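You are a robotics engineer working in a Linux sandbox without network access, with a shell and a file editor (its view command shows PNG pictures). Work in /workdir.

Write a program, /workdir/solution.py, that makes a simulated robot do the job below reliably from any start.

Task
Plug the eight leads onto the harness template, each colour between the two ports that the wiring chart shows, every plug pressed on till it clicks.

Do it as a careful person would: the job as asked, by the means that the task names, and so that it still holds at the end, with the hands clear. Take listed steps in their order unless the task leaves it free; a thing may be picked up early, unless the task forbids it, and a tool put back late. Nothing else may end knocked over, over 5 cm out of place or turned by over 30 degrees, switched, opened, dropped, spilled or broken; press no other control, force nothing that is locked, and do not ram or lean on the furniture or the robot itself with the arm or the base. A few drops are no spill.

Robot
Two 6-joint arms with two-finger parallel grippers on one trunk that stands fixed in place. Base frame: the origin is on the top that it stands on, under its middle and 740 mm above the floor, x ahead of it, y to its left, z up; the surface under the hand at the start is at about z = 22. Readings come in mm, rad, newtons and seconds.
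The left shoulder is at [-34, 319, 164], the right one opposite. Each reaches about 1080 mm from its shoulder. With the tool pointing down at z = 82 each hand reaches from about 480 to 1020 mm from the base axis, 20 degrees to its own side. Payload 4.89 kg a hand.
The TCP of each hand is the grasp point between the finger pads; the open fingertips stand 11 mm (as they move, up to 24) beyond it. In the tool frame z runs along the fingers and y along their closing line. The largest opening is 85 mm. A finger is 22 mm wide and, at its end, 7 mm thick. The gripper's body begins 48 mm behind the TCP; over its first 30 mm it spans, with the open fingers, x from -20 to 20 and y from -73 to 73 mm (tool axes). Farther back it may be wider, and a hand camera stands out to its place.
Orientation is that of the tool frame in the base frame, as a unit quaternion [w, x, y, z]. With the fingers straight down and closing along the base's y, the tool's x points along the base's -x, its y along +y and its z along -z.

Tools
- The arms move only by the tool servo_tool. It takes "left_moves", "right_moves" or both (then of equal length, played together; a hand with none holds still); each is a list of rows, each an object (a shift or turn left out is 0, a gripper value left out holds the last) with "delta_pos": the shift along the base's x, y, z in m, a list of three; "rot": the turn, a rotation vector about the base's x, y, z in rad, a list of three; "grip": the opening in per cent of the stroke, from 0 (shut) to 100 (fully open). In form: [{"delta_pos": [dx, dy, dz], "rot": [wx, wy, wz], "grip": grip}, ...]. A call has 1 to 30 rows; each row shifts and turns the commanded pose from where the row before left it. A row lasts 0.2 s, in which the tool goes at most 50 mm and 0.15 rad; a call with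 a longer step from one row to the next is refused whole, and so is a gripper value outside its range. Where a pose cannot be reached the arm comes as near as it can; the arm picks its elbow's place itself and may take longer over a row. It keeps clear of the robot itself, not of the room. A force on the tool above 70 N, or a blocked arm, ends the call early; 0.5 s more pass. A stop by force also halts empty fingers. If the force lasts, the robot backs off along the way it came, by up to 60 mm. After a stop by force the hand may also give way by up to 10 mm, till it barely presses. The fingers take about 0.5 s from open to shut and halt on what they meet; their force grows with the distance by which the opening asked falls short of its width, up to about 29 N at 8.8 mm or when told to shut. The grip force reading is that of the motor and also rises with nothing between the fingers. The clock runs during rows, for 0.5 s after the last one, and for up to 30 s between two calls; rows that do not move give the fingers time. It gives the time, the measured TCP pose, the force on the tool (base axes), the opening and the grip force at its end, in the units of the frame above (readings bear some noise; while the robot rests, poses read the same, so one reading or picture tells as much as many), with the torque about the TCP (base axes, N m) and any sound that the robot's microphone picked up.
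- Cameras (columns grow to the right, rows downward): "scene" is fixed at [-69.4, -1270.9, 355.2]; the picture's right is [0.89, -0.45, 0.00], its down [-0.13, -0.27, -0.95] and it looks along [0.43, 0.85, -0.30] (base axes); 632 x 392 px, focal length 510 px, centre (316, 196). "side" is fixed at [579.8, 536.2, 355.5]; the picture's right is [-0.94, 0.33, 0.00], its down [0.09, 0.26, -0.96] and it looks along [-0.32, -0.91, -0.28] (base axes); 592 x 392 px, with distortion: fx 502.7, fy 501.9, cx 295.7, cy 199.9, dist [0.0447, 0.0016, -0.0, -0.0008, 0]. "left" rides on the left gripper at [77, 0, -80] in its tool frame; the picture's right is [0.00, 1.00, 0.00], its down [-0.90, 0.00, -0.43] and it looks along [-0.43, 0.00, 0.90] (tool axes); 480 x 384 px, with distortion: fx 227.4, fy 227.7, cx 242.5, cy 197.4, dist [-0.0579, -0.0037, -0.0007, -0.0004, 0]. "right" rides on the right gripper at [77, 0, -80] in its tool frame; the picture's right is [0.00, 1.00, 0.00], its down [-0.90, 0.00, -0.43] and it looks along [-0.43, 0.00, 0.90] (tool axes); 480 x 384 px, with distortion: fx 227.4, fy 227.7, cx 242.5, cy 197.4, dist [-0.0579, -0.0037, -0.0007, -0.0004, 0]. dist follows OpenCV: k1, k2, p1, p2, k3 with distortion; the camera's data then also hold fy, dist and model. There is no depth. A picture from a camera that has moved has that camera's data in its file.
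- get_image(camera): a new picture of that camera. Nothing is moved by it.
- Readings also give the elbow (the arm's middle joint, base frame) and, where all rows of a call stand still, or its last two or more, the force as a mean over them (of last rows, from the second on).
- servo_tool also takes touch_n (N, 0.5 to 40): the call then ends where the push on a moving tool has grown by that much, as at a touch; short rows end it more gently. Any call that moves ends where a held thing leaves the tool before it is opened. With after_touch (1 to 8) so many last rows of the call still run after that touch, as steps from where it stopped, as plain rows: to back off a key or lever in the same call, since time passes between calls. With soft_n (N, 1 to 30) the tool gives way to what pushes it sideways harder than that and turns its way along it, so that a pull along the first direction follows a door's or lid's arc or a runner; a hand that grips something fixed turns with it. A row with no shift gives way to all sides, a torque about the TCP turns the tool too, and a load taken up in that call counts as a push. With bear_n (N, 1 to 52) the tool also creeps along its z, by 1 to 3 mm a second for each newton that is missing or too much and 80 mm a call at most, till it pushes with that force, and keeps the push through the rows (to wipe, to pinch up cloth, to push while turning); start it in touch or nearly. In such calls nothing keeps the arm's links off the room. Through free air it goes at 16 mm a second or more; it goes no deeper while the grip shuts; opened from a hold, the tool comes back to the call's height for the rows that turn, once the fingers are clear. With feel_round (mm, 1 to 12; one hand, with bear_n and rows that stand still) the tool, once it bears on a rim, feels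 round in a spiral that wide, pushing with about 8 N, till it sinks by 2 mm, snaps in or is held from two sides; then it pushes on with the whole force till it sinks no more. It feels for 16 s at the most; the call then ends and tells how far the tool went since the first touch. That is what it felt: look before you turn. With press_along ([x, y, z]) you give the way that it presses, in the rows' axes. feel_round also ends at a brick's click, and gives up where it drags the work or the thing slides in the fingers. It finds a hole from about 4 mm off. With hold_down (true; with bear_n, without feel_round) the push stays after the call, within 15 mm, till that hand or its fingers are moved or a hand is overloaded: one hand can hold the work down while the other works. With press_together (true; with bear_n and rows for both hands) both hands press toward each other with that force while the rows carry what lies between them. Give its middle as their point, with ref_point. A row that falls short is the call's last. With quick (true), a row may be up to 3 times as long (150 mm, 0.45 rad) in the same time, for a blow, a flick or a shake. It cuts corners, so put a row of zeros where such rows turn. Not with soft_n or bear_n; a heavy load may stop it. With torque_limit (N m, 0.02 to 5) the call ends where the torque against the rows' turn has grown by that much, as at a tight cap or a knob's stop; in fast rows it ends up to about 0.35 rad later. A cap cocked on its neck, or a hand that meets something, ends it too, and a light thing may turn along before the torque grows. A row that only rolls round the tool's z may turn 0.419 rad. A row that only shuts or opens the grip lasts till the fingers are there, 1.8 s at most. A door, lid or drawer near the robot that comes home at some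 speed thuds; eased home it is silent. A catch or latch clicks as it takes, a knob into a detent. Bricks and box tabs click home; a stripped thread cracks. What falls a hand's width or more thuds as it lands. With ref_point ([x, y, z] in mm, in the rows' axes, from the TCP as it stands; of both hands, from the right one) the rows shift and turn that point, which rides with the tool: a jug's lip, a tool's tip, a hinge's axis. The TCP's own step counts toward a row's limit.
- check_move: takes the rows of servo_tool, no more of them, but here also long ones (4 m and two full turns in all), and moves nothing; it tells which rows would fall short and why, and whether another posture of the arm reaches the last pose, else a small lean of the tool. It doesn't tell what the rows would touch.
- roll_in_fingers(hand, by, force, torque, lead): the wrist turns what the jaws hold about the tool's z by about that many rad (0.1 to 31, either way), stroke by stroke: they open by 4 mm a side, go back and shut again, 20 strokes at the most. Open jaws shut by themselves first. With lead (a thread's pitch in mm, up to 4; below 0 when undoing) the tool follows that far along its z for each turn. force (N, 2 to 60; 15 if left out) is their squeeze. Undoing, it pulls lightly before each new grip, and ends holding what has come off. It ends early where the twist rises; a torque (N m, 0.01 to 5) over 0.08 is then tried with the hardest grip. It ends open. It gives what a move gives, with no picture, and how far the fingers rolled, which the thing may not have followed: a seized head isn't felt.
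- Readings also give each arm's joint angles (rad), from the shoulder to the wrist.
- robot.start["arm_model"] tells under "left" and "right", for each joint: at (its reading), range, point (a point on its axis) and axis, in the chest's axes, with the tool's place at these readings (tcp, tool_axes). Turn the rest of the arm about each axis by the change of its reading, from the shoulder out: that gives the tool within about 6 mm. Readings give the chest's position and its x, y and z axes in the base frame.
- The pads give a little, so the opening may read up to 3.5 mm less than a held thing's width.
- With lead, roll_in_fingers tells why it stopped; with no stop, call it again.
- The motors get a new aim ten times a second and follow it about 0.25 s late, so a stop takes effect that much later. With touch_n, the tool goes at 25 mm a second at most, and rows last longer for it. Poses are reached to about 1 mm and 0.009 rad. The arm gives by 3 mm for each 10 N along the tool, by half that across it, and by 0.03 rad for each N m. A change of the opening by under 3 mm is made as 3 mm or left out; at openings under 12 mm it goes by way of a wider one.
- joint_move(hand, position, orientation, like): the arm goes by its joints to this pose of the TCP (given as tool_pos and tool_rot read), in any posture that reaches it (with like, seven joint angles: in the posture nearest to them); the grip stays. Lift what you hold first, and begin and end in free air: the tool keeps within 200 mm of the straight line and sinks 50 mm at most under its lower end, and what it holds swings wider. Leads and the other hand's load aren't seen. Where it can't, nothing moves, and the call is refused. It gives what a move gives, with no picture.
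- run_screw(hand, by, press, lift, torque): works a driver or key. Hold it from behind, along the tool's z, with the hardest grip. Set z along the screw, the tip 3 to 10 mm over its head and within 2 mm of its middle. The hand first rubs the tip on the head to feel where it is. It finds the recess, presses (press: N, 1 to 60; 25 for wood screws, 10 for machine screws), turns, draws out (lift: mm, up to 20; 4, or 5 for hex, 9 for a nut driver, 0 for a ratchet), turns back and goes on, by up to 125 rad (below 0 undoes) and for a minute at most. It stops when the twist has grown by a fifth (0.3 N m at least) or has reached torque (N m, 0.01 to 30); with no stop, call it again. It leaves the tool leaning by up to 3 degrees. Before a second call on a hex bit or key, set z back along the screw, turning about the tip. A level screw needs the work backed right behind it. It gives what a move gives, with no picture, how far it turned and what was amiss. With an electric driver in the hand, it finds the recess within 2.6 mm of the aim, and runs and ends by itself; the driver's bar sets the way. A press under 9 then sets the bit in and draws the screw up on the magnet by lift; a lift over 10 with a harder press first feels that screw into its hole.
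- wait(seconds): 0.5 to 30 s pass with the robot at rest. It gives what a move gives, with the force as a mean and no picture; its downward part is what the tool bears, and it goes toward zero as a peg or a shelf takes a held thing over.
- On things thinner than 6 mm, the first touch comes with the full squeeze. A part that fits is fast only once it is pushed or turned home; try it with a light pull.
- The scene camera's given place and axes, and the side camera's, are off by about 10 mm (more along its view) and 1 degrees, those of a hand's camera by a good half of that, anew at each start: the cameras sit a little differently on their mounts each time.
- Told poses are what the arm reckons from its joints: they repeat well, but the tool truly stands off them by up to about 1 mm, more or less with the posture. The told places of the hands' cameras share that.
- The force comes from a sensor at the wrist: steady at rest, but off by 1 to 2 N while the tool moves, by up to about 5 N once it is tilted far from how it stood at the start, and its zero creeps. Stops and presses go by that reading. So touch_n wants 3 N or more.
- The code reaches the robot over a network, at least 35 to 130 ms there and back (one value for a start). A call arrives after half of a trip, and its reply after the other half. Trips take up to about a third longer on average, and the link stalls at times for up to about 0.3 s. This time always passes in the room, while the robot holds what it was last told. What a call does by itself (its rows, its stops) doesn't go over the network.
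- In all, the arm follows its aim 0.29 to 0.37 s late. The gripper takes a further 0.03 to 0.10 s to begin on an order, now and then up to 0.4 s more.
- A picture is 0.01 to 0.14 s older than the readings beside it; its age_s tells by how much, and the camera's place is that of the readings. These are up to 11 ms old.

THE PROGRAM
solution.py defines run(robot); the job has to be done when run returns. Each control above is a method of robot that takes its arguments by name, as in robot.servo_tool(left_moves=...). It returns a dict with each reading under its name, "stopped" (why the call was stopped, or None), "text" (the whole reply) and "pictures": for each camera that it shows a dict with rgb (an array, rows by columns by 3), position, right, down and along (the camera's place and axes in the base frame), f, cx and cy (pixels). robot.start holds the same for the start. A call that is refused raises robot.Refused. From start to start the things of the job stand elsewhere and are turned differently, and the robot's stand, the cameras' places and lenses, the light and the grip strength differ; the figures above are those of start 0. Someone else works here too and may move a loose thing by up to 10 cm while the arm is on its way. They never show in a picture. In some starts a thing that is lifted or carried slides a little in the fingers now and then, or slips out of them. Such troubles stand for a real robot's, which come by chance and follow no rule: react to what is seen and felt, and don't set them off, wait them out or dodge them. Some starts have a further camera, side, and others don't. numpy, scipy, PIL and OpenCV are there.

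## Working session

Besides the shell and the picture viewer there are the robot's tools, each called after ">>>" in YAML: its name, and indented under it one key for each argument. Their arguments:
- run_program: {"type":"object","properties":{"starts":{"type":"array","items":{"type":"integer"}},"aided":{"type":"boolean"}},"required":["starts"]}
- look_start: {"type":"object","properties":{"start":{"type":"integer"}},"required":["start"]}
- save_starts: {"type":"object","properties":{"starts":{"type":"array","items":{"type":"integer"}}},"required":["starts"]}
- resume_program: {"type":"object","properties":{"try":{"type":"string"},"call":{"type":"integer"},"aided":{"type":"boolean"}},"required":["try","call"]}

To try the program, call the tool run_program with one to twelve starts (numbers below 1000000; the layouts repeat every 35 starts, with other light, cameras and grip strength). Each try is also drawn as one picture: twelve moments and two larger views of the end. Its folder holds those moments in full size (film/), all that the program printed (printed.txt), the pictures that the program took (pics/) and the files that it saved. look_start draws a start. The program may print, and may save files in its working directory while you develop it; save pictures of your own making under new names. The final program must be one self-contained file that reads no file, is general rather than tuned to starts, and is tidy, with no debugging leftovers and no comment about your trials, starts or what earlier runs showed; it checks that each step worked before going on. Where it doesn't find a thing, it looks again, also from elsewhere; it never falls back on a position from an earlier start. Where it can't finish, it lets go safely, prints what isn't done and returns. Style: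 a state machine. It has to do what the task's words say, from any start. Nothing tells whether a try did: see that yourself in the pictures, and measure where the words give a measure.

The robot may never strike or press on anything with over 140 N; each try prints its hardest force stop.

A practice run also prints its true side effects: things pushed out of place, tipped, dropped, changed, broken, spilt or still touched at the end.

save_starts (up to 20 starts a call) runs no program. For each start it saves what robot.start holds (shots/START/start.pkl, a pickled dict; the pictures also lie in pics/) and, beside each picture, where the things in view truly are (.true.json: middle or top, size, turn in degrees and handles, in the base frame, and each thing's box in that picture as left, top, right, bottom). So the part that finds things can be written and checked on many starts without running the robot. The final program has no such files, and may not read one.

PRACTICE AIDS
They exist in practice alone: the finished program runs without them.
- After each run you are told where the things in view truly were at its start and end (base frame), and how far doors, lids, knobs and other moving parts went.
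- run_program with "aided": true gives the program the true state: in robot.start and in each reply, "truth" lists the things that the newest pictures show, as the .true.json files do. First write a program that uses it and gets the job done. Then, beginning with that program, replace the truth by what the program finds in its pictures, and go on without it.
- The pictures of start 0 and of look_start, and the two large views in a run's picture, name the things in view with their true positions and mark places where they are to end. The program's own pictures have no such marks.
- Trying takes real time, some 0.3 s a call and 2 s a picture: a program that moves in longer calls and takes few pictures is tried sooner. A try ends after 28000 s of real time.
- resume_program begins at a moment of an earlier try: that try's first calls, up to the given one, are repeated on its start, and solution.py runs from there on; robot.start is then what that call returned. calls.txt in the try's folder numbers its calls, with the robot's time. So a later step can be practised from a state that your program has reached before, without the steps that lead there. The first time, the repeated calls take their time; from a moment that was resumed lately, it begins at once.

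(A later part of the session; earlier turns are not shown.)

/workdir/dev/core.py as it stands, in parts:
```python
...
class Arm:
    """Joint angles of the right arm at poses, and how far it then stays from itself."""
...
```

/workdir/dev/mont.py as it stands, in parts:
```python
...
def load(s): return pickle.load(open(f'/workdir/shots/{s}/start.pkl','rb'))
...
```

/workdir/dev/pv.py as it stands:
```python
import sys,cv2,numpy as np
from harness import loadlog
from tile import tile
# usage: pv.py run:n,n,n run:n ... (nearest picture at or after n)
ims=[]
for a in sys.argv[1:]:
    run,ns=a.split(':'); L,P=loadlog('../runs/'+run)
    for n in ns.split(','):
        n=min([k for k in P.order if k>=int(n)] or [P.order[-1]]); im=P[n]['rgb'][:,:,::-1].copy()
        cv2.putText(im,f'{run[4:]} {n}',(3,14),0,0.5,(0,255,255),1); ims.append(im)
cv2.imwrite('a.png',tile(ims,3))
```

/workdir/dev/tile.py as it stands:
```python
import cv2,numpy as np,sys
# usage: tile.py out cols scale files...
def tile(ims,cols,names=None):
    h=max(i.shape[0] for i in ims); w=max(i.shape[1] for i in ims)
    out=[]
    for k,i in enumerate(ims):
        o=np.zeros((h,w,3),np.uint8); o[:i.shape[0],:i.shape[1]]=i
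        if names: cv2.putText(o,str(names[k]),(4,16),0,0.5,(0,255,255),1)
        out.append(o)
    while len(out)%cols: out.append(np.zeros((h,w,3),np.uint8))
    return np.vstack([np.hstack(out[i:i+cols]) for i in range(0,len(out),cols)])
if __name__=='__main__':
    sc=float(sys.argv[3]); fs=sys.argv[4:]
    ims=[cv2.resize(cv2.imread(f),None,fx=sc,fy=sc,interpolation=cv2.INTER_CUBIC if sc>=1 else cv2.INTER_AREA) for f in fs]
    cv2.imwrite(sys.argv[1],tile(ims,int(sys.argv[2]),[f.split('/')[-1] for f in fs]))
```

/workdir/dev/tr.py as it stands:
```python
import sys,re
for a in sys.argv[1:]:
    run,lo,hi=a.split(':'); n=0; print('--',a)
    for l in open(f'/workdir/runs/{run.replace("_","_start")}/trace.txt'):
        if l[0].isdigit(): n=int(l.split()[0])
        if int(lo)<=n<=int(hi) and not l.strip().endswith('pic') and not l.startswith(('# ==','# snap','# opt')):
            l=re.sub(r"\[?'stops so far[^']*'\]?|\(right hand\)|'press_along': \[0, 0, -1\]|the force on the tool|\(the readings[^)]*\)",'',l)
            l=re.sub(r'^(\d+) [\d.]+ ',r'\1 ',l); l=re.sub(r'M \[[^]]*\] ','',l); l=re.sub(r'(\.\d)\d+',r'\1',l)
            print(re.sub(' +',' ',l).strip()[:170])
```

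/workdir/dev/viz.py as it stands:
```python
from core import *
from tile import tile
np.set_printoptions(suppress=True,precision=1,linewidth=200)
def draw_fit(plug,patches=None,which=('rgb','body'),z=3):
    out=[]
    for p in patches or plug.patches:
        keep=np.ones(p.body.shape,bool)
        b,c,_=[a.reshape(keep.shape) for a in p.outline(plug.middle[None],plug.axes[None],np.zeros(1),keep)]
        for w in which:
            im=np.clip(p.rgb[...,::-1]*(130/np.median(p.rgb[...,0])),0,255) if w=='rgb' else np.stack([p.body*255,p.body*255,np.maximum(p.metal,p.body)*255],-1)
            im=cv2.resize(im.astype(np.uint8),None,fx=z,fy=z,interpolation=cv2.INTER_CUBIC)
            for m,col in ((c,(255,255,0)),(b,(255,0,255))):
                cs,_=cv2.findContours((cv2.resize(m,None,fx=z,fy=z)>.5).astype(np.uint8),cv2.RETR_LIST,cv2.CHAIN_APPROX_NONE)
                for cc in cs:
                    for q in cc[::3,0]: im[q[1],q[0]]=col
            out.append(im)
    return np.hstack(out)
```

```bash
cd /workdir/dev; python tr.py 017_52:521:529 017_54:779:787 | cut -c1-170; python - <<'E'
import pickle,numpy as np,core
from core import *
np.set_printoptions(suppress=True,precision=1,linewidth=200)
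st=pickle.load(open('../shots/17/start.pkl','rb')); arm=Arm(st); print(arm.shoulder)
E
grep -h "^# plan red" ../runs/017_start52/trace.txt ../runs/017_start49/trace.txt | grep battery | cut -c1-200; grep -h -A3 "^# top" ../runs/017_start49/trace.txt | sed -n 6,10p | cut -c1-150; cat dry.py
```

```text
-- 017_52:521:529
521 7 [276.1, -360.1, 145.0] F [0.0, -0.1, -1.1] op 85.2 0.1 ['head pan, tilt: [-0.8, 1.1]']
523 4 [381.7, -359.6, 143.3] F [-0.5, 0.1, -1.1] op 85.2 0.1 ['head pan, tilt: [-0.8, 1.1]']
# stray white 0.8 [ 284.2 -245.3 30.1]
# plan white grasp [ 284.2 -245.3 25.2 0. 0. ] op 36.0 beta 0.0 stub 0.0 cost 1.2
525 12 [283.4, -246.1, 85.4] F [-0.3, 0.0, -0.9] op 36.0 0.0 ['head pan, tilt: [-0.8, 1.1]']
526 8 {'touch_n': 6} [284.2, -245.2, 50.1] F [0.0, -0.2, -0.1] op 36.0 0.1 stopped in row 8 : TOUCH ['head pan, tilt: [-0.8, 1.1]']
527 1 [285.9, -244.8, 53.7] F [-1.5, -1.0, 5.5] op 16.5 0.1 stopped in row 1 : passed its limit at 127 N ['head pan, tilt: [-0.8, 1.1]',
529 2 {'touch_n': 7} [285.2, -244.2, 95.0] F [-0.8, -0.1, -1.4] op 16.5 0.0 ['head pan, tilt: [-0.8, 1.1]',
# setting [ 334.4 -137.5 7.2 -115. 0. ] from (array([ 334.4, -149.5, 18.6]), array([ 284.2, -245.3, 30.1]))
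-- 017_54:779:787
779 7 [289.4, -358.3, 144.8] F [-0.3, -0.9, 0.5] op 85.2 0.1
781 4 [395.3, -358.3, 144.6] F [-0.6, -0.2, 0.5] op 85.2 0.1
# stray white 0.7 [ 345.5 -243.2 46.7]
# plan white grasp [ 345.5 -243.2 33.9 -40. 0. ] op 36.0 beta 0.0 stub 40.0 cost 2.6
783 11 [345.8, -243.4, 94.3] F [-0.7, -0.8, 0.1] op 36.4 0.1
784 8 {'touch_n': 6} [345.6, -243.2, 57.9] F [-0.5, -0.6, 0.5] op 36.0 0.0
785 1 [345.8, -242.7, 59.7] F [-1.4, -0.5, 6.4] op 17.6 33.7 stopped in row 1 : passed its limit at 70 N
787 2 {'touch_n': 7} [345.5, -243.0, 102.3] F [-0.4, -1.0, -0.8] op 17.6 33.5
# setting [ 388.8 -131. 2. -121.1 0. ] from (array([ 388.8, -143. , 25.3]), array([ 345.5, -243.2, 46.7]))
[  60.1 -419.9  164.1]
# plan red grasp [ 273.5 -696.7   10.1   67.1  -30.2] op 30.0 beta -30.0 stub 20.0 cost 1.96 port battery yaw -147.04 astray -25.0 cost 2.56 spot None
# plan red grasp [ 279.6 -687.7    7.4  -90.6  -15. ] op 30.0 beta -15.0 stub 20.0 cost 1.1 port battery yaw -162.04 astray -40.0 cost 2.52 spot None
# plan red grasp [ 294.2 -627.4    7.6   86.8  -15.6] op 30.0 beta -15.0 stub 160.0 cost 1.19 port battery yaw -207.04 astray 55.0 cost 4.72 spot None
# plan red grasp [ 253.9 -654.1   11.2 -146.5   61.6] op 30.0 beta -25.0 stub 173.67 cost 1.3 port battery yaw -175.7 astray 100.0 cost 7.61 spot None
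# plan red grasp [ 319.2 -628.8    7.7   24.1  -15.4] op 30.0 beta -15.0 stub 160.0 cost 0.97 port battery yaw -187.08 astray 75.0 cost 4.72 spot None
# plan red grasp [ 322.8 -672.6    8.8   88.9  -40.7] op 30.0 beta 50.0 stub 15.25 cost 5.85 port battery yaw 12.67 astray 130.0 cost 13.41 spot None
# plan red grasp [ 337.1 -677.7    9.1   69.   -21.4] op 36.0 beta -15.0 stub 24.23 cost 2.72 port battery yaw -166.31 astray -40.0 cost 4.03 spot None
# top 4.27
178 294.3 1  [224.9, -542.3, 75.0] F [2.2, 1.0, 6.0] M [-0.01, -0.05, -0.01] op 0.0 30.6  
179 295.2 1  [225.7, -543.2, 74.5] F [2.3, 0.6, 10.4] M [0.03, -0.13, -0.01] op 0.0 30.2  
180 296.2 1  [225.7, -542.9, 74.4] F [3.8, 0.0, 13.4] M [0.0, -0.18, -0.01] op 0.0 30.6  
--
from t12 import *
import sys,time,collections,traceback
WIRING=dict(red=('battery','preamp 9v'),black=('jack','preamp out'),orange=('preamp in','volume out'),purple=('tone','volume t'),green=('switch out','volume in'),blue=('bridge','switch b'),yellow=('middle','switch m'),white=('neck','switch n'))
class Fake:
    class Refused(Exception): pass
    def __init__(s,start,verbose):
        s.start=start; s.p=np.array(start['right_tool_pos'],float); w,x,y,z=start['right_tool_rot']; s.R=Rotation.from_quat([x,y,z,w]); s.op=85; s.t=0; s.v=verbose; s.lines=[]; s.pressing=False
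    def servo_tool(s,right_moves=(),**k):
        for r in right_moves:
            d=np.array(r.get('delta_pos',[0,0,0]))*1000; w=np.array(r.get('rot',[0,0,0])); assert np.linalg.norm(d)<=50 and np.linalg.norm(w)<=.15
            s.p+=d; s.R=Rotation.from_rotvec(w)*s.R; s.t+=max(.2,np.linalg.norm(d)/25*('touch_n' in k))
            if 'grip' in r: s.op=r['grip']*.85 or (16 if len(right_moves)==1 else 0)
        st=None; tx=''; s.t+=.6
        if 'feel_round' in k: s.p[2]-=8; st='it sank'; tx='heard: snap'; s.t+=7
        x,y,z,w=s.R.as_quat()
        return {'right_tool_pos':s.p.copy(),'right_tool_rot':[w,x,y,z],'right_opening':s.op,'right_contact_force':[0,0,0],'right_grasp_force':30,'stopped':st,'text':tx}
    def note(s,*a,**k):
        t=' '.join(str(round(float(x),1)) if isinstance(x,(float,np.floating)) else str(x) for x in a); s.lines.append(t)
        if s.v or a[0]=='!!': print(t)
    def keep(s,*a): pass
    snap=keep; exam=keep
    def trouble(s,*a): s.note('!!',*a,sys.exc_info()[1])
    def pics(s,n): return []
    def plan(s,j): s.note('plan',j.plug.middle,j.plug.tilt,j.grasp.pose,j.grasp.cover,j.plan and (j.plan.port,round(j.plan.yaw),round(j.plan.cost,1),j.plan.spot))
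def setup(run,verbose=False):
    s=int(run.split('start')[1]); H,E,L,P=world(s,'../runs/'+run)
    sv=[e for e in L if e[0]=='survey'][0]; ns=[n for n in P.order if n<=sv[1]][-7:]
    R=Fake(H.robot.start,verbose); H.robot=R
    it=iter(ns); lf=E.look_from; E.look_from=lambda *a,**k: View(P[next(it)],H.mount); E.bench[:]=False; E.loose={c:[] for c in COLOURS}; del H.room.layers['clutter']; E.survey()
    E.look_from=lambda pose,lowest=70.: H.travel(pose,opening=STROKE,lowest=lowest,rest=1)
    J=Job(R); J.hand,J.eyes,J.room=H,E,H.room
    E.stray=lambda *a:(0,None); E.wiring=WIRING; E.find_wiring=lambda:None; E.survey=lambda:None
    J.make_room=lambda:State.READ_CHART
    return J,H,E,R
def dry(run,seed,verbose=False,plying=.4):
    rng=np.random.default_rng(seed); J,H,E,R=setup(run,verbose)
    E.scan=lambda v:None
    def examine(colour,place):
        import core; keep=core.fit_plug; core.fit_plug=lambda *a:None
        try: Eyes.examine(E,colour,place)
        finally: core.fit_plug=keep
        l=J.lead; h=heading(l.anchor-place)+rng.normal()*30 if l.seated else rng.uniform(0,360)
        if rng.random()>(plying if not l.moves or J.grasp.cover else 1): return Plug(place*[1,1,0]+12*UP,plug_axes(level(h),UP))
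        if l.moves and not J.grasp.cover: return Plug(place*[1,1,0]+8*UP,spin(J.set_yaw-J.grasp.pose[3])@J.plug.axes)
        a=level(h+rng.choice([-90,90])); r=np.radians(rng.choice([-20,10,40,80]))
        return Plug(place*[1,1,0]+8*UP,plug_axes(level(h)*np.cos(r)+UP*np.sin(r),a))
    E.examine=examine; sa=J.set_aside
    def set_aside():
        r=sa(); J.set_yaw=H.pose[3]; return r
    J.set_aside=set_aside
    t=time.time(); J.run(); c=collections.Counter(l.split()[1] for l in R.lines if l.startswith('=='))
    print(run,seed,'cpu',round(time.time()-t),'sim',round(R.t),'aside',c['SET_ASIDE'],[l.split()[2][:3] for l in R.lines if l.startswith('== LAY')],[l[7:14] for l in R.lines if l.startswith('layout')])
if __name__=='__main__':
    for s in sys.argv[2:]: dry('013_start'+s,int(sys.argv[1]),len(sys.argv)==3)
```

```bash
cd /workdir/dev; cat t12.py | head -30; grep -h -E "^# (plan (yellow|green)|!! LAY|layout)" ../runs/017_start42/trace.txt ../runs/017_start54/trace.txt | cut -c1-190 | head -32
```

```text
from viz import *
from harness import loadlog
import pickle,sys
def world(s,run):
    st=pickle.load(open(f'../shots/{s%35}/start.pkl','rb'))
    class R: start=st
    L,P=loadlog(run)
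    board,mount,balance=[e for e in L if e[0]=='cal'][0][2]
    bench,bare,loose,clutter,chart=[e for e in L if e[0]=='survey'][0][2]
    H=Hand(R); E=Eyes(H); H.mount=mount; E.board=board; E.balance=balance; H.room.put_board(board); H.room.put('clutter',50.,clutter); H.room.planes=[chart_solid(chart)]
    E.bench,E.bare,E.loose,E.chart=bench,bare,loose,chart
    return H,E,L,P
def why(H,pose,op):
    poses=pose[None]; slack,own,balls=H.arm.solve(poses); local=hand_points(op); pts=poses[:,None,:3]+local@np.swapaxes(tool_axes(poses),1,2)
    al=np.clip(-local[:,2]*.06-1,0,8); d={'joint':(slack[0]-.06)*100,'own':own[0],'bench':(np.where(local[:,2]<-20,pts[...,2],300*pts[...,2])-al).min()}
    pl=H.room.planes; H.room.planes=[]
    for n in H.room.layers: d[n]=min((H.room.gap(pts,set(H.room.layers)-{n})-al).min(),H.room.gap(balls,set(H.room.layers)-{n}).min()-68)
    H.room.planes=pl; d['chart']=min((H.room.gap(pts,set(H.room.layers))-al).min(),H.room.gap(balls,set(H.room.layers)).min()-68); d['wb']=balls[...,2].min()-68
    return {k:round(float(v)) for k,v in d.items() if v<=0.5}
if __name__=='__main__':
  ims=[]
  for s in (0,2,5,11,12,14,16,17,19):
    H,E,L,P=world(s,f'../runs/013_start{s}')
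    al=[p for c in COLOURS for p in E.loose[c]]
    for e in L:
        if e[0]=='exam':
            c,p,ns=e[2]; f=fit_plug([View(P[n],H.mount) for n in ns],E.balance,p,c,0.)
            if f is None or f.tilt<60: continue
            H.room.put_posts('loose',21,10,[q for q in al if np.linalg.norm(q-p)>6])
            top=heading(f.axis); b=H.arm.bearing(f.middle); out=[]
# layout 1 6 56.0
# !! LAY_OUT blue the cord is caught
# layout 1 6 56.0
# !! LAY_OUT blue the cord is caught
# layout 1 6 56.0
# !! LAY_OUT blue the cord is caught
# plan yellow grasp [ 208.9 -776.     7.4   30.2  -15.2] op 30.0 beta -15.0 stub -0.0 cost 0.53 port switch m yaw -141.13 astray 0.0 cost 3.15 spot [ 180.8 -140.9    0. ]
# !! LAY_OUT yellow there is no room to lay the lead out
# plan yellow grasp [ 401.9 -799.3    4.7 -201.5   -0.3] op 30.0 beta -0.0 stub 0.0 cost 0.1 port switch m yaw -153.13 astray -12.0 cost 2.81 spot [ 180.8 -140.9    0. ]
# !! LAY_OUT yellow there is no room to lay the lead out
# plan yellow grasp [ 167.2 -766.7    4.6    4.2   -0.1] op 30.0 beta -0.0 stub 0.0 cost 0.1 port switch m yaw -153.13 astray -12.0 cost 2.81 spot [ 180.8 -140.9    0. ]
# !! LAY_OUT yellow there is no room to lay the lead out
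# plan yellow grasp [ 394.8 -764.6    7.4 -170.6  -15.1] op 30.0 beta -15.0 stub -0.0 cost 0.46 port switch m yaw -141.13 astray -0.0 cost 3.08 spot [ 180.8 -140.9    0. ]
# !! LAY_OUT yellow there is no room to lay the lead out
# plan yellow grasp [ 193.9 -732.7    4.6   -4.3    0. ] op 30.0 beta -0.0 stub 0.0 cost 0.1 port switch m yaw -153.13 astray -12.0 cost 2.81 spot [ 180.8 -140.9    0. ]
# !! LAY_OUT yellow there is no room to lay the lead out
# plan yellow grasp [ 397.5 -739.     4.6 -189.8   -0.1] op 30.0 beta -0.0 stub 0.0 cost 0.1 port switch m yaw -153.13 astray -12.0 cost 2.81 spot [ 180.8 -140.9    0. ]
# !! LAY_OUT yellow there is no room to lay the lead out
# layout 1 6 44.0
# layout 1 6 -44.0
# layout 0.5 5 -28.0
# layout 1 6 28.0
# layout 1 6 -4.0
# plan yellow grasp [ 373.7 -773.4    4.7 -231.9   -0.2] op 30.0 beta -0.0 stub 0.0 cost 0.1 port switch m yaw 17.57 astray -12.0 cost 0.9 spot [440.  -75.2   0. ]
# layout 1 6 48.0
# plan yellow grasp [ 432.6 -101.7    4.8  121.6    0.6] op 30.0 beta 0.0 stub 180.0 cost 0.1 port middle yaw -153.13 astray -12.0 cost 0.22 spot None
# plan green grasp [ 308.1 -684.3    4.8   13.9   -0.1] op 30.0 beta -0.0 stub -0.0 cost -0.1 port volume in yaw 36.5 astray 12.0 cost 0.08 spot [422.7 -61.7   0. ]
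# layout 1 6 12.0
# plan green grasp [430.5 -55.7   4.7  22.4   1. ] op 30.0 beta 0.0 stub 180.0 cost -0.1 port switch out yaw -142.62 astray 0.0 cost -0.1 spot None
# layout 1 5 64.0
# !! LAY_OUT blue the cord is caught
# layout 1 6 -12.0
```

```bash
cd /workdir/dev; python tr.py 017_47:128:136 017_37:592:600 017_37:636:643| cut -c1-170; python pv.py 017_start47:100,120,135,156,248,267 017_start37:585,600,643
```

```text
-- 017_47:128:136
# exam blue [ 428.1 -134.2 11. ] [ 427.2 -133.1 12. ] t1 top52 stub153/0 m0.7 [(380, 1), (533, 90), (541, 91)]
# plan blue grasp [ 427.1 -133.1 4.5 153.1 -0.1] op 30.0 beta -0.0 stub 0.0 cost -0.0 port bridge yaw 26.1 astray -12.0 cost 0.1 spot None
129 21 [427.3, -133.4, 64.1] F [0.3, 0.2, -0.2] op 30.4 0.0
130 8 {'touch_n': 6} [427.7, -133.5, 29.3] F [0.3, 0.5, -0.4] op 30.4 0.1
131 1 [427.7, -133.5, 29.0] F [0.2, 0.1, 0.1] op 16.1 37.9
133 2 {'touch_n': 7} [422.7, -137.3, 71.1] F [0.4, 0.5, -0.8] op 16.1 37.7
134 9 {'touch_n': 7} [422.6, -187.8, 263.7] F [-0.1, -2.1, -6.5] op 16.1 37.7 stopped in row 7 : TOUCH
# !! BRING blue the cord is caught
# setting [415.2 -97.1 4.5 187.2 -0. ] from (array([ 427.2, -133.1, 12. ]), array([ 385.5, -167.5, 0. ]))
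136 4 {'touch_n': 7} [419.0, -134.7, 146.4] F [0.3, 0.1, 0.2] op 16.1 37.0
-- 017_37:592:600
592 5 [365.0, -214.9, 82.1] F [1.1, 1.4, 1.1] op 85.3 0.0
# exam yellow [ 397.5 -122.2 11. ] [ 397.3 -123.7 12.9] t2 top-167 stub-57/1 m0.6 [(476, 2), (504, 92), (519, 89)]
# plan yellow grasp [ 397.4 -123.8 4.9 123.1 0.7] op 30.0 beta 0.0 stub -180.0 cost -0.1 port middle yaw -153.1 astray -12.0 cost 0.0 spot None
594 24 [397.7, -123.3, 63.9] F [0.5, 0.0, 0.1] op 30.4 0.1
595 7 {'touch_n': 6} [397.1, -123.8, 29.7] F [1.1, -0.2, 0.6] op 30.4 0.1
596 1 [397.1, -123.8, 29.8] F [0.8, 0.0, 0.9] op 15.9 43.9
598 2 {'touch_n': 7} [399.4, -128.6, 71.0] F [1.1, 0.1, -0.2] op 15.9 43.4
599 6 {'touch_n': 7} [400.9, -148.8, 206.3] F [0.2, -2.9, -4.3] op 15.9 43.5 stopped in row 5 : TOUCH
# !! BRING yellow the cord is caught
# setting [ 361.3 -111.7 4. 134.3 0. ] from (array([ 397.3, -123.7, 12.9]), array([ 421.5, -173.5, 0. ]))
-- 017_37:636:643
636 8 {'touch_n': 6} [350.4, -95.3, 27.4] F [1.0, -0.7, 0.4] op 36.8 0.0
637 1 [350.4, -95.1, 27.9] F [1.0, -0.3, 1.3] op 15.9 43.3
639 2 {'touch_n': 7} [348.3, -100.1, 69.3] F [1.5, 0.6, -1.3] op 15.9 43.6
# setting [ 373.5 -66.2 11. -110.2 55. ] from (array([ 361. , -103.6, 9.8]), array([ 342. , -155.5, 0. ]))
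640 4 {'touch_n': 7} [360.5, -93.7, 70.2] F [1.2, -0.9, -0.7] op 15.9 44.0
641 5 {'touch_n': 7} [368.3, -92.2, 64.9] F [1.2, -2.4, 0.3] op 15.9 43.8
642 4 {'touch_n': 7} [369.5, -92.5, 56.7] F [1.3, -6.8, -0.6] op 15.9 43.9 stopped in row 4 : TOUCH
# !! SET_ASIDE yellow the cord is caught
```

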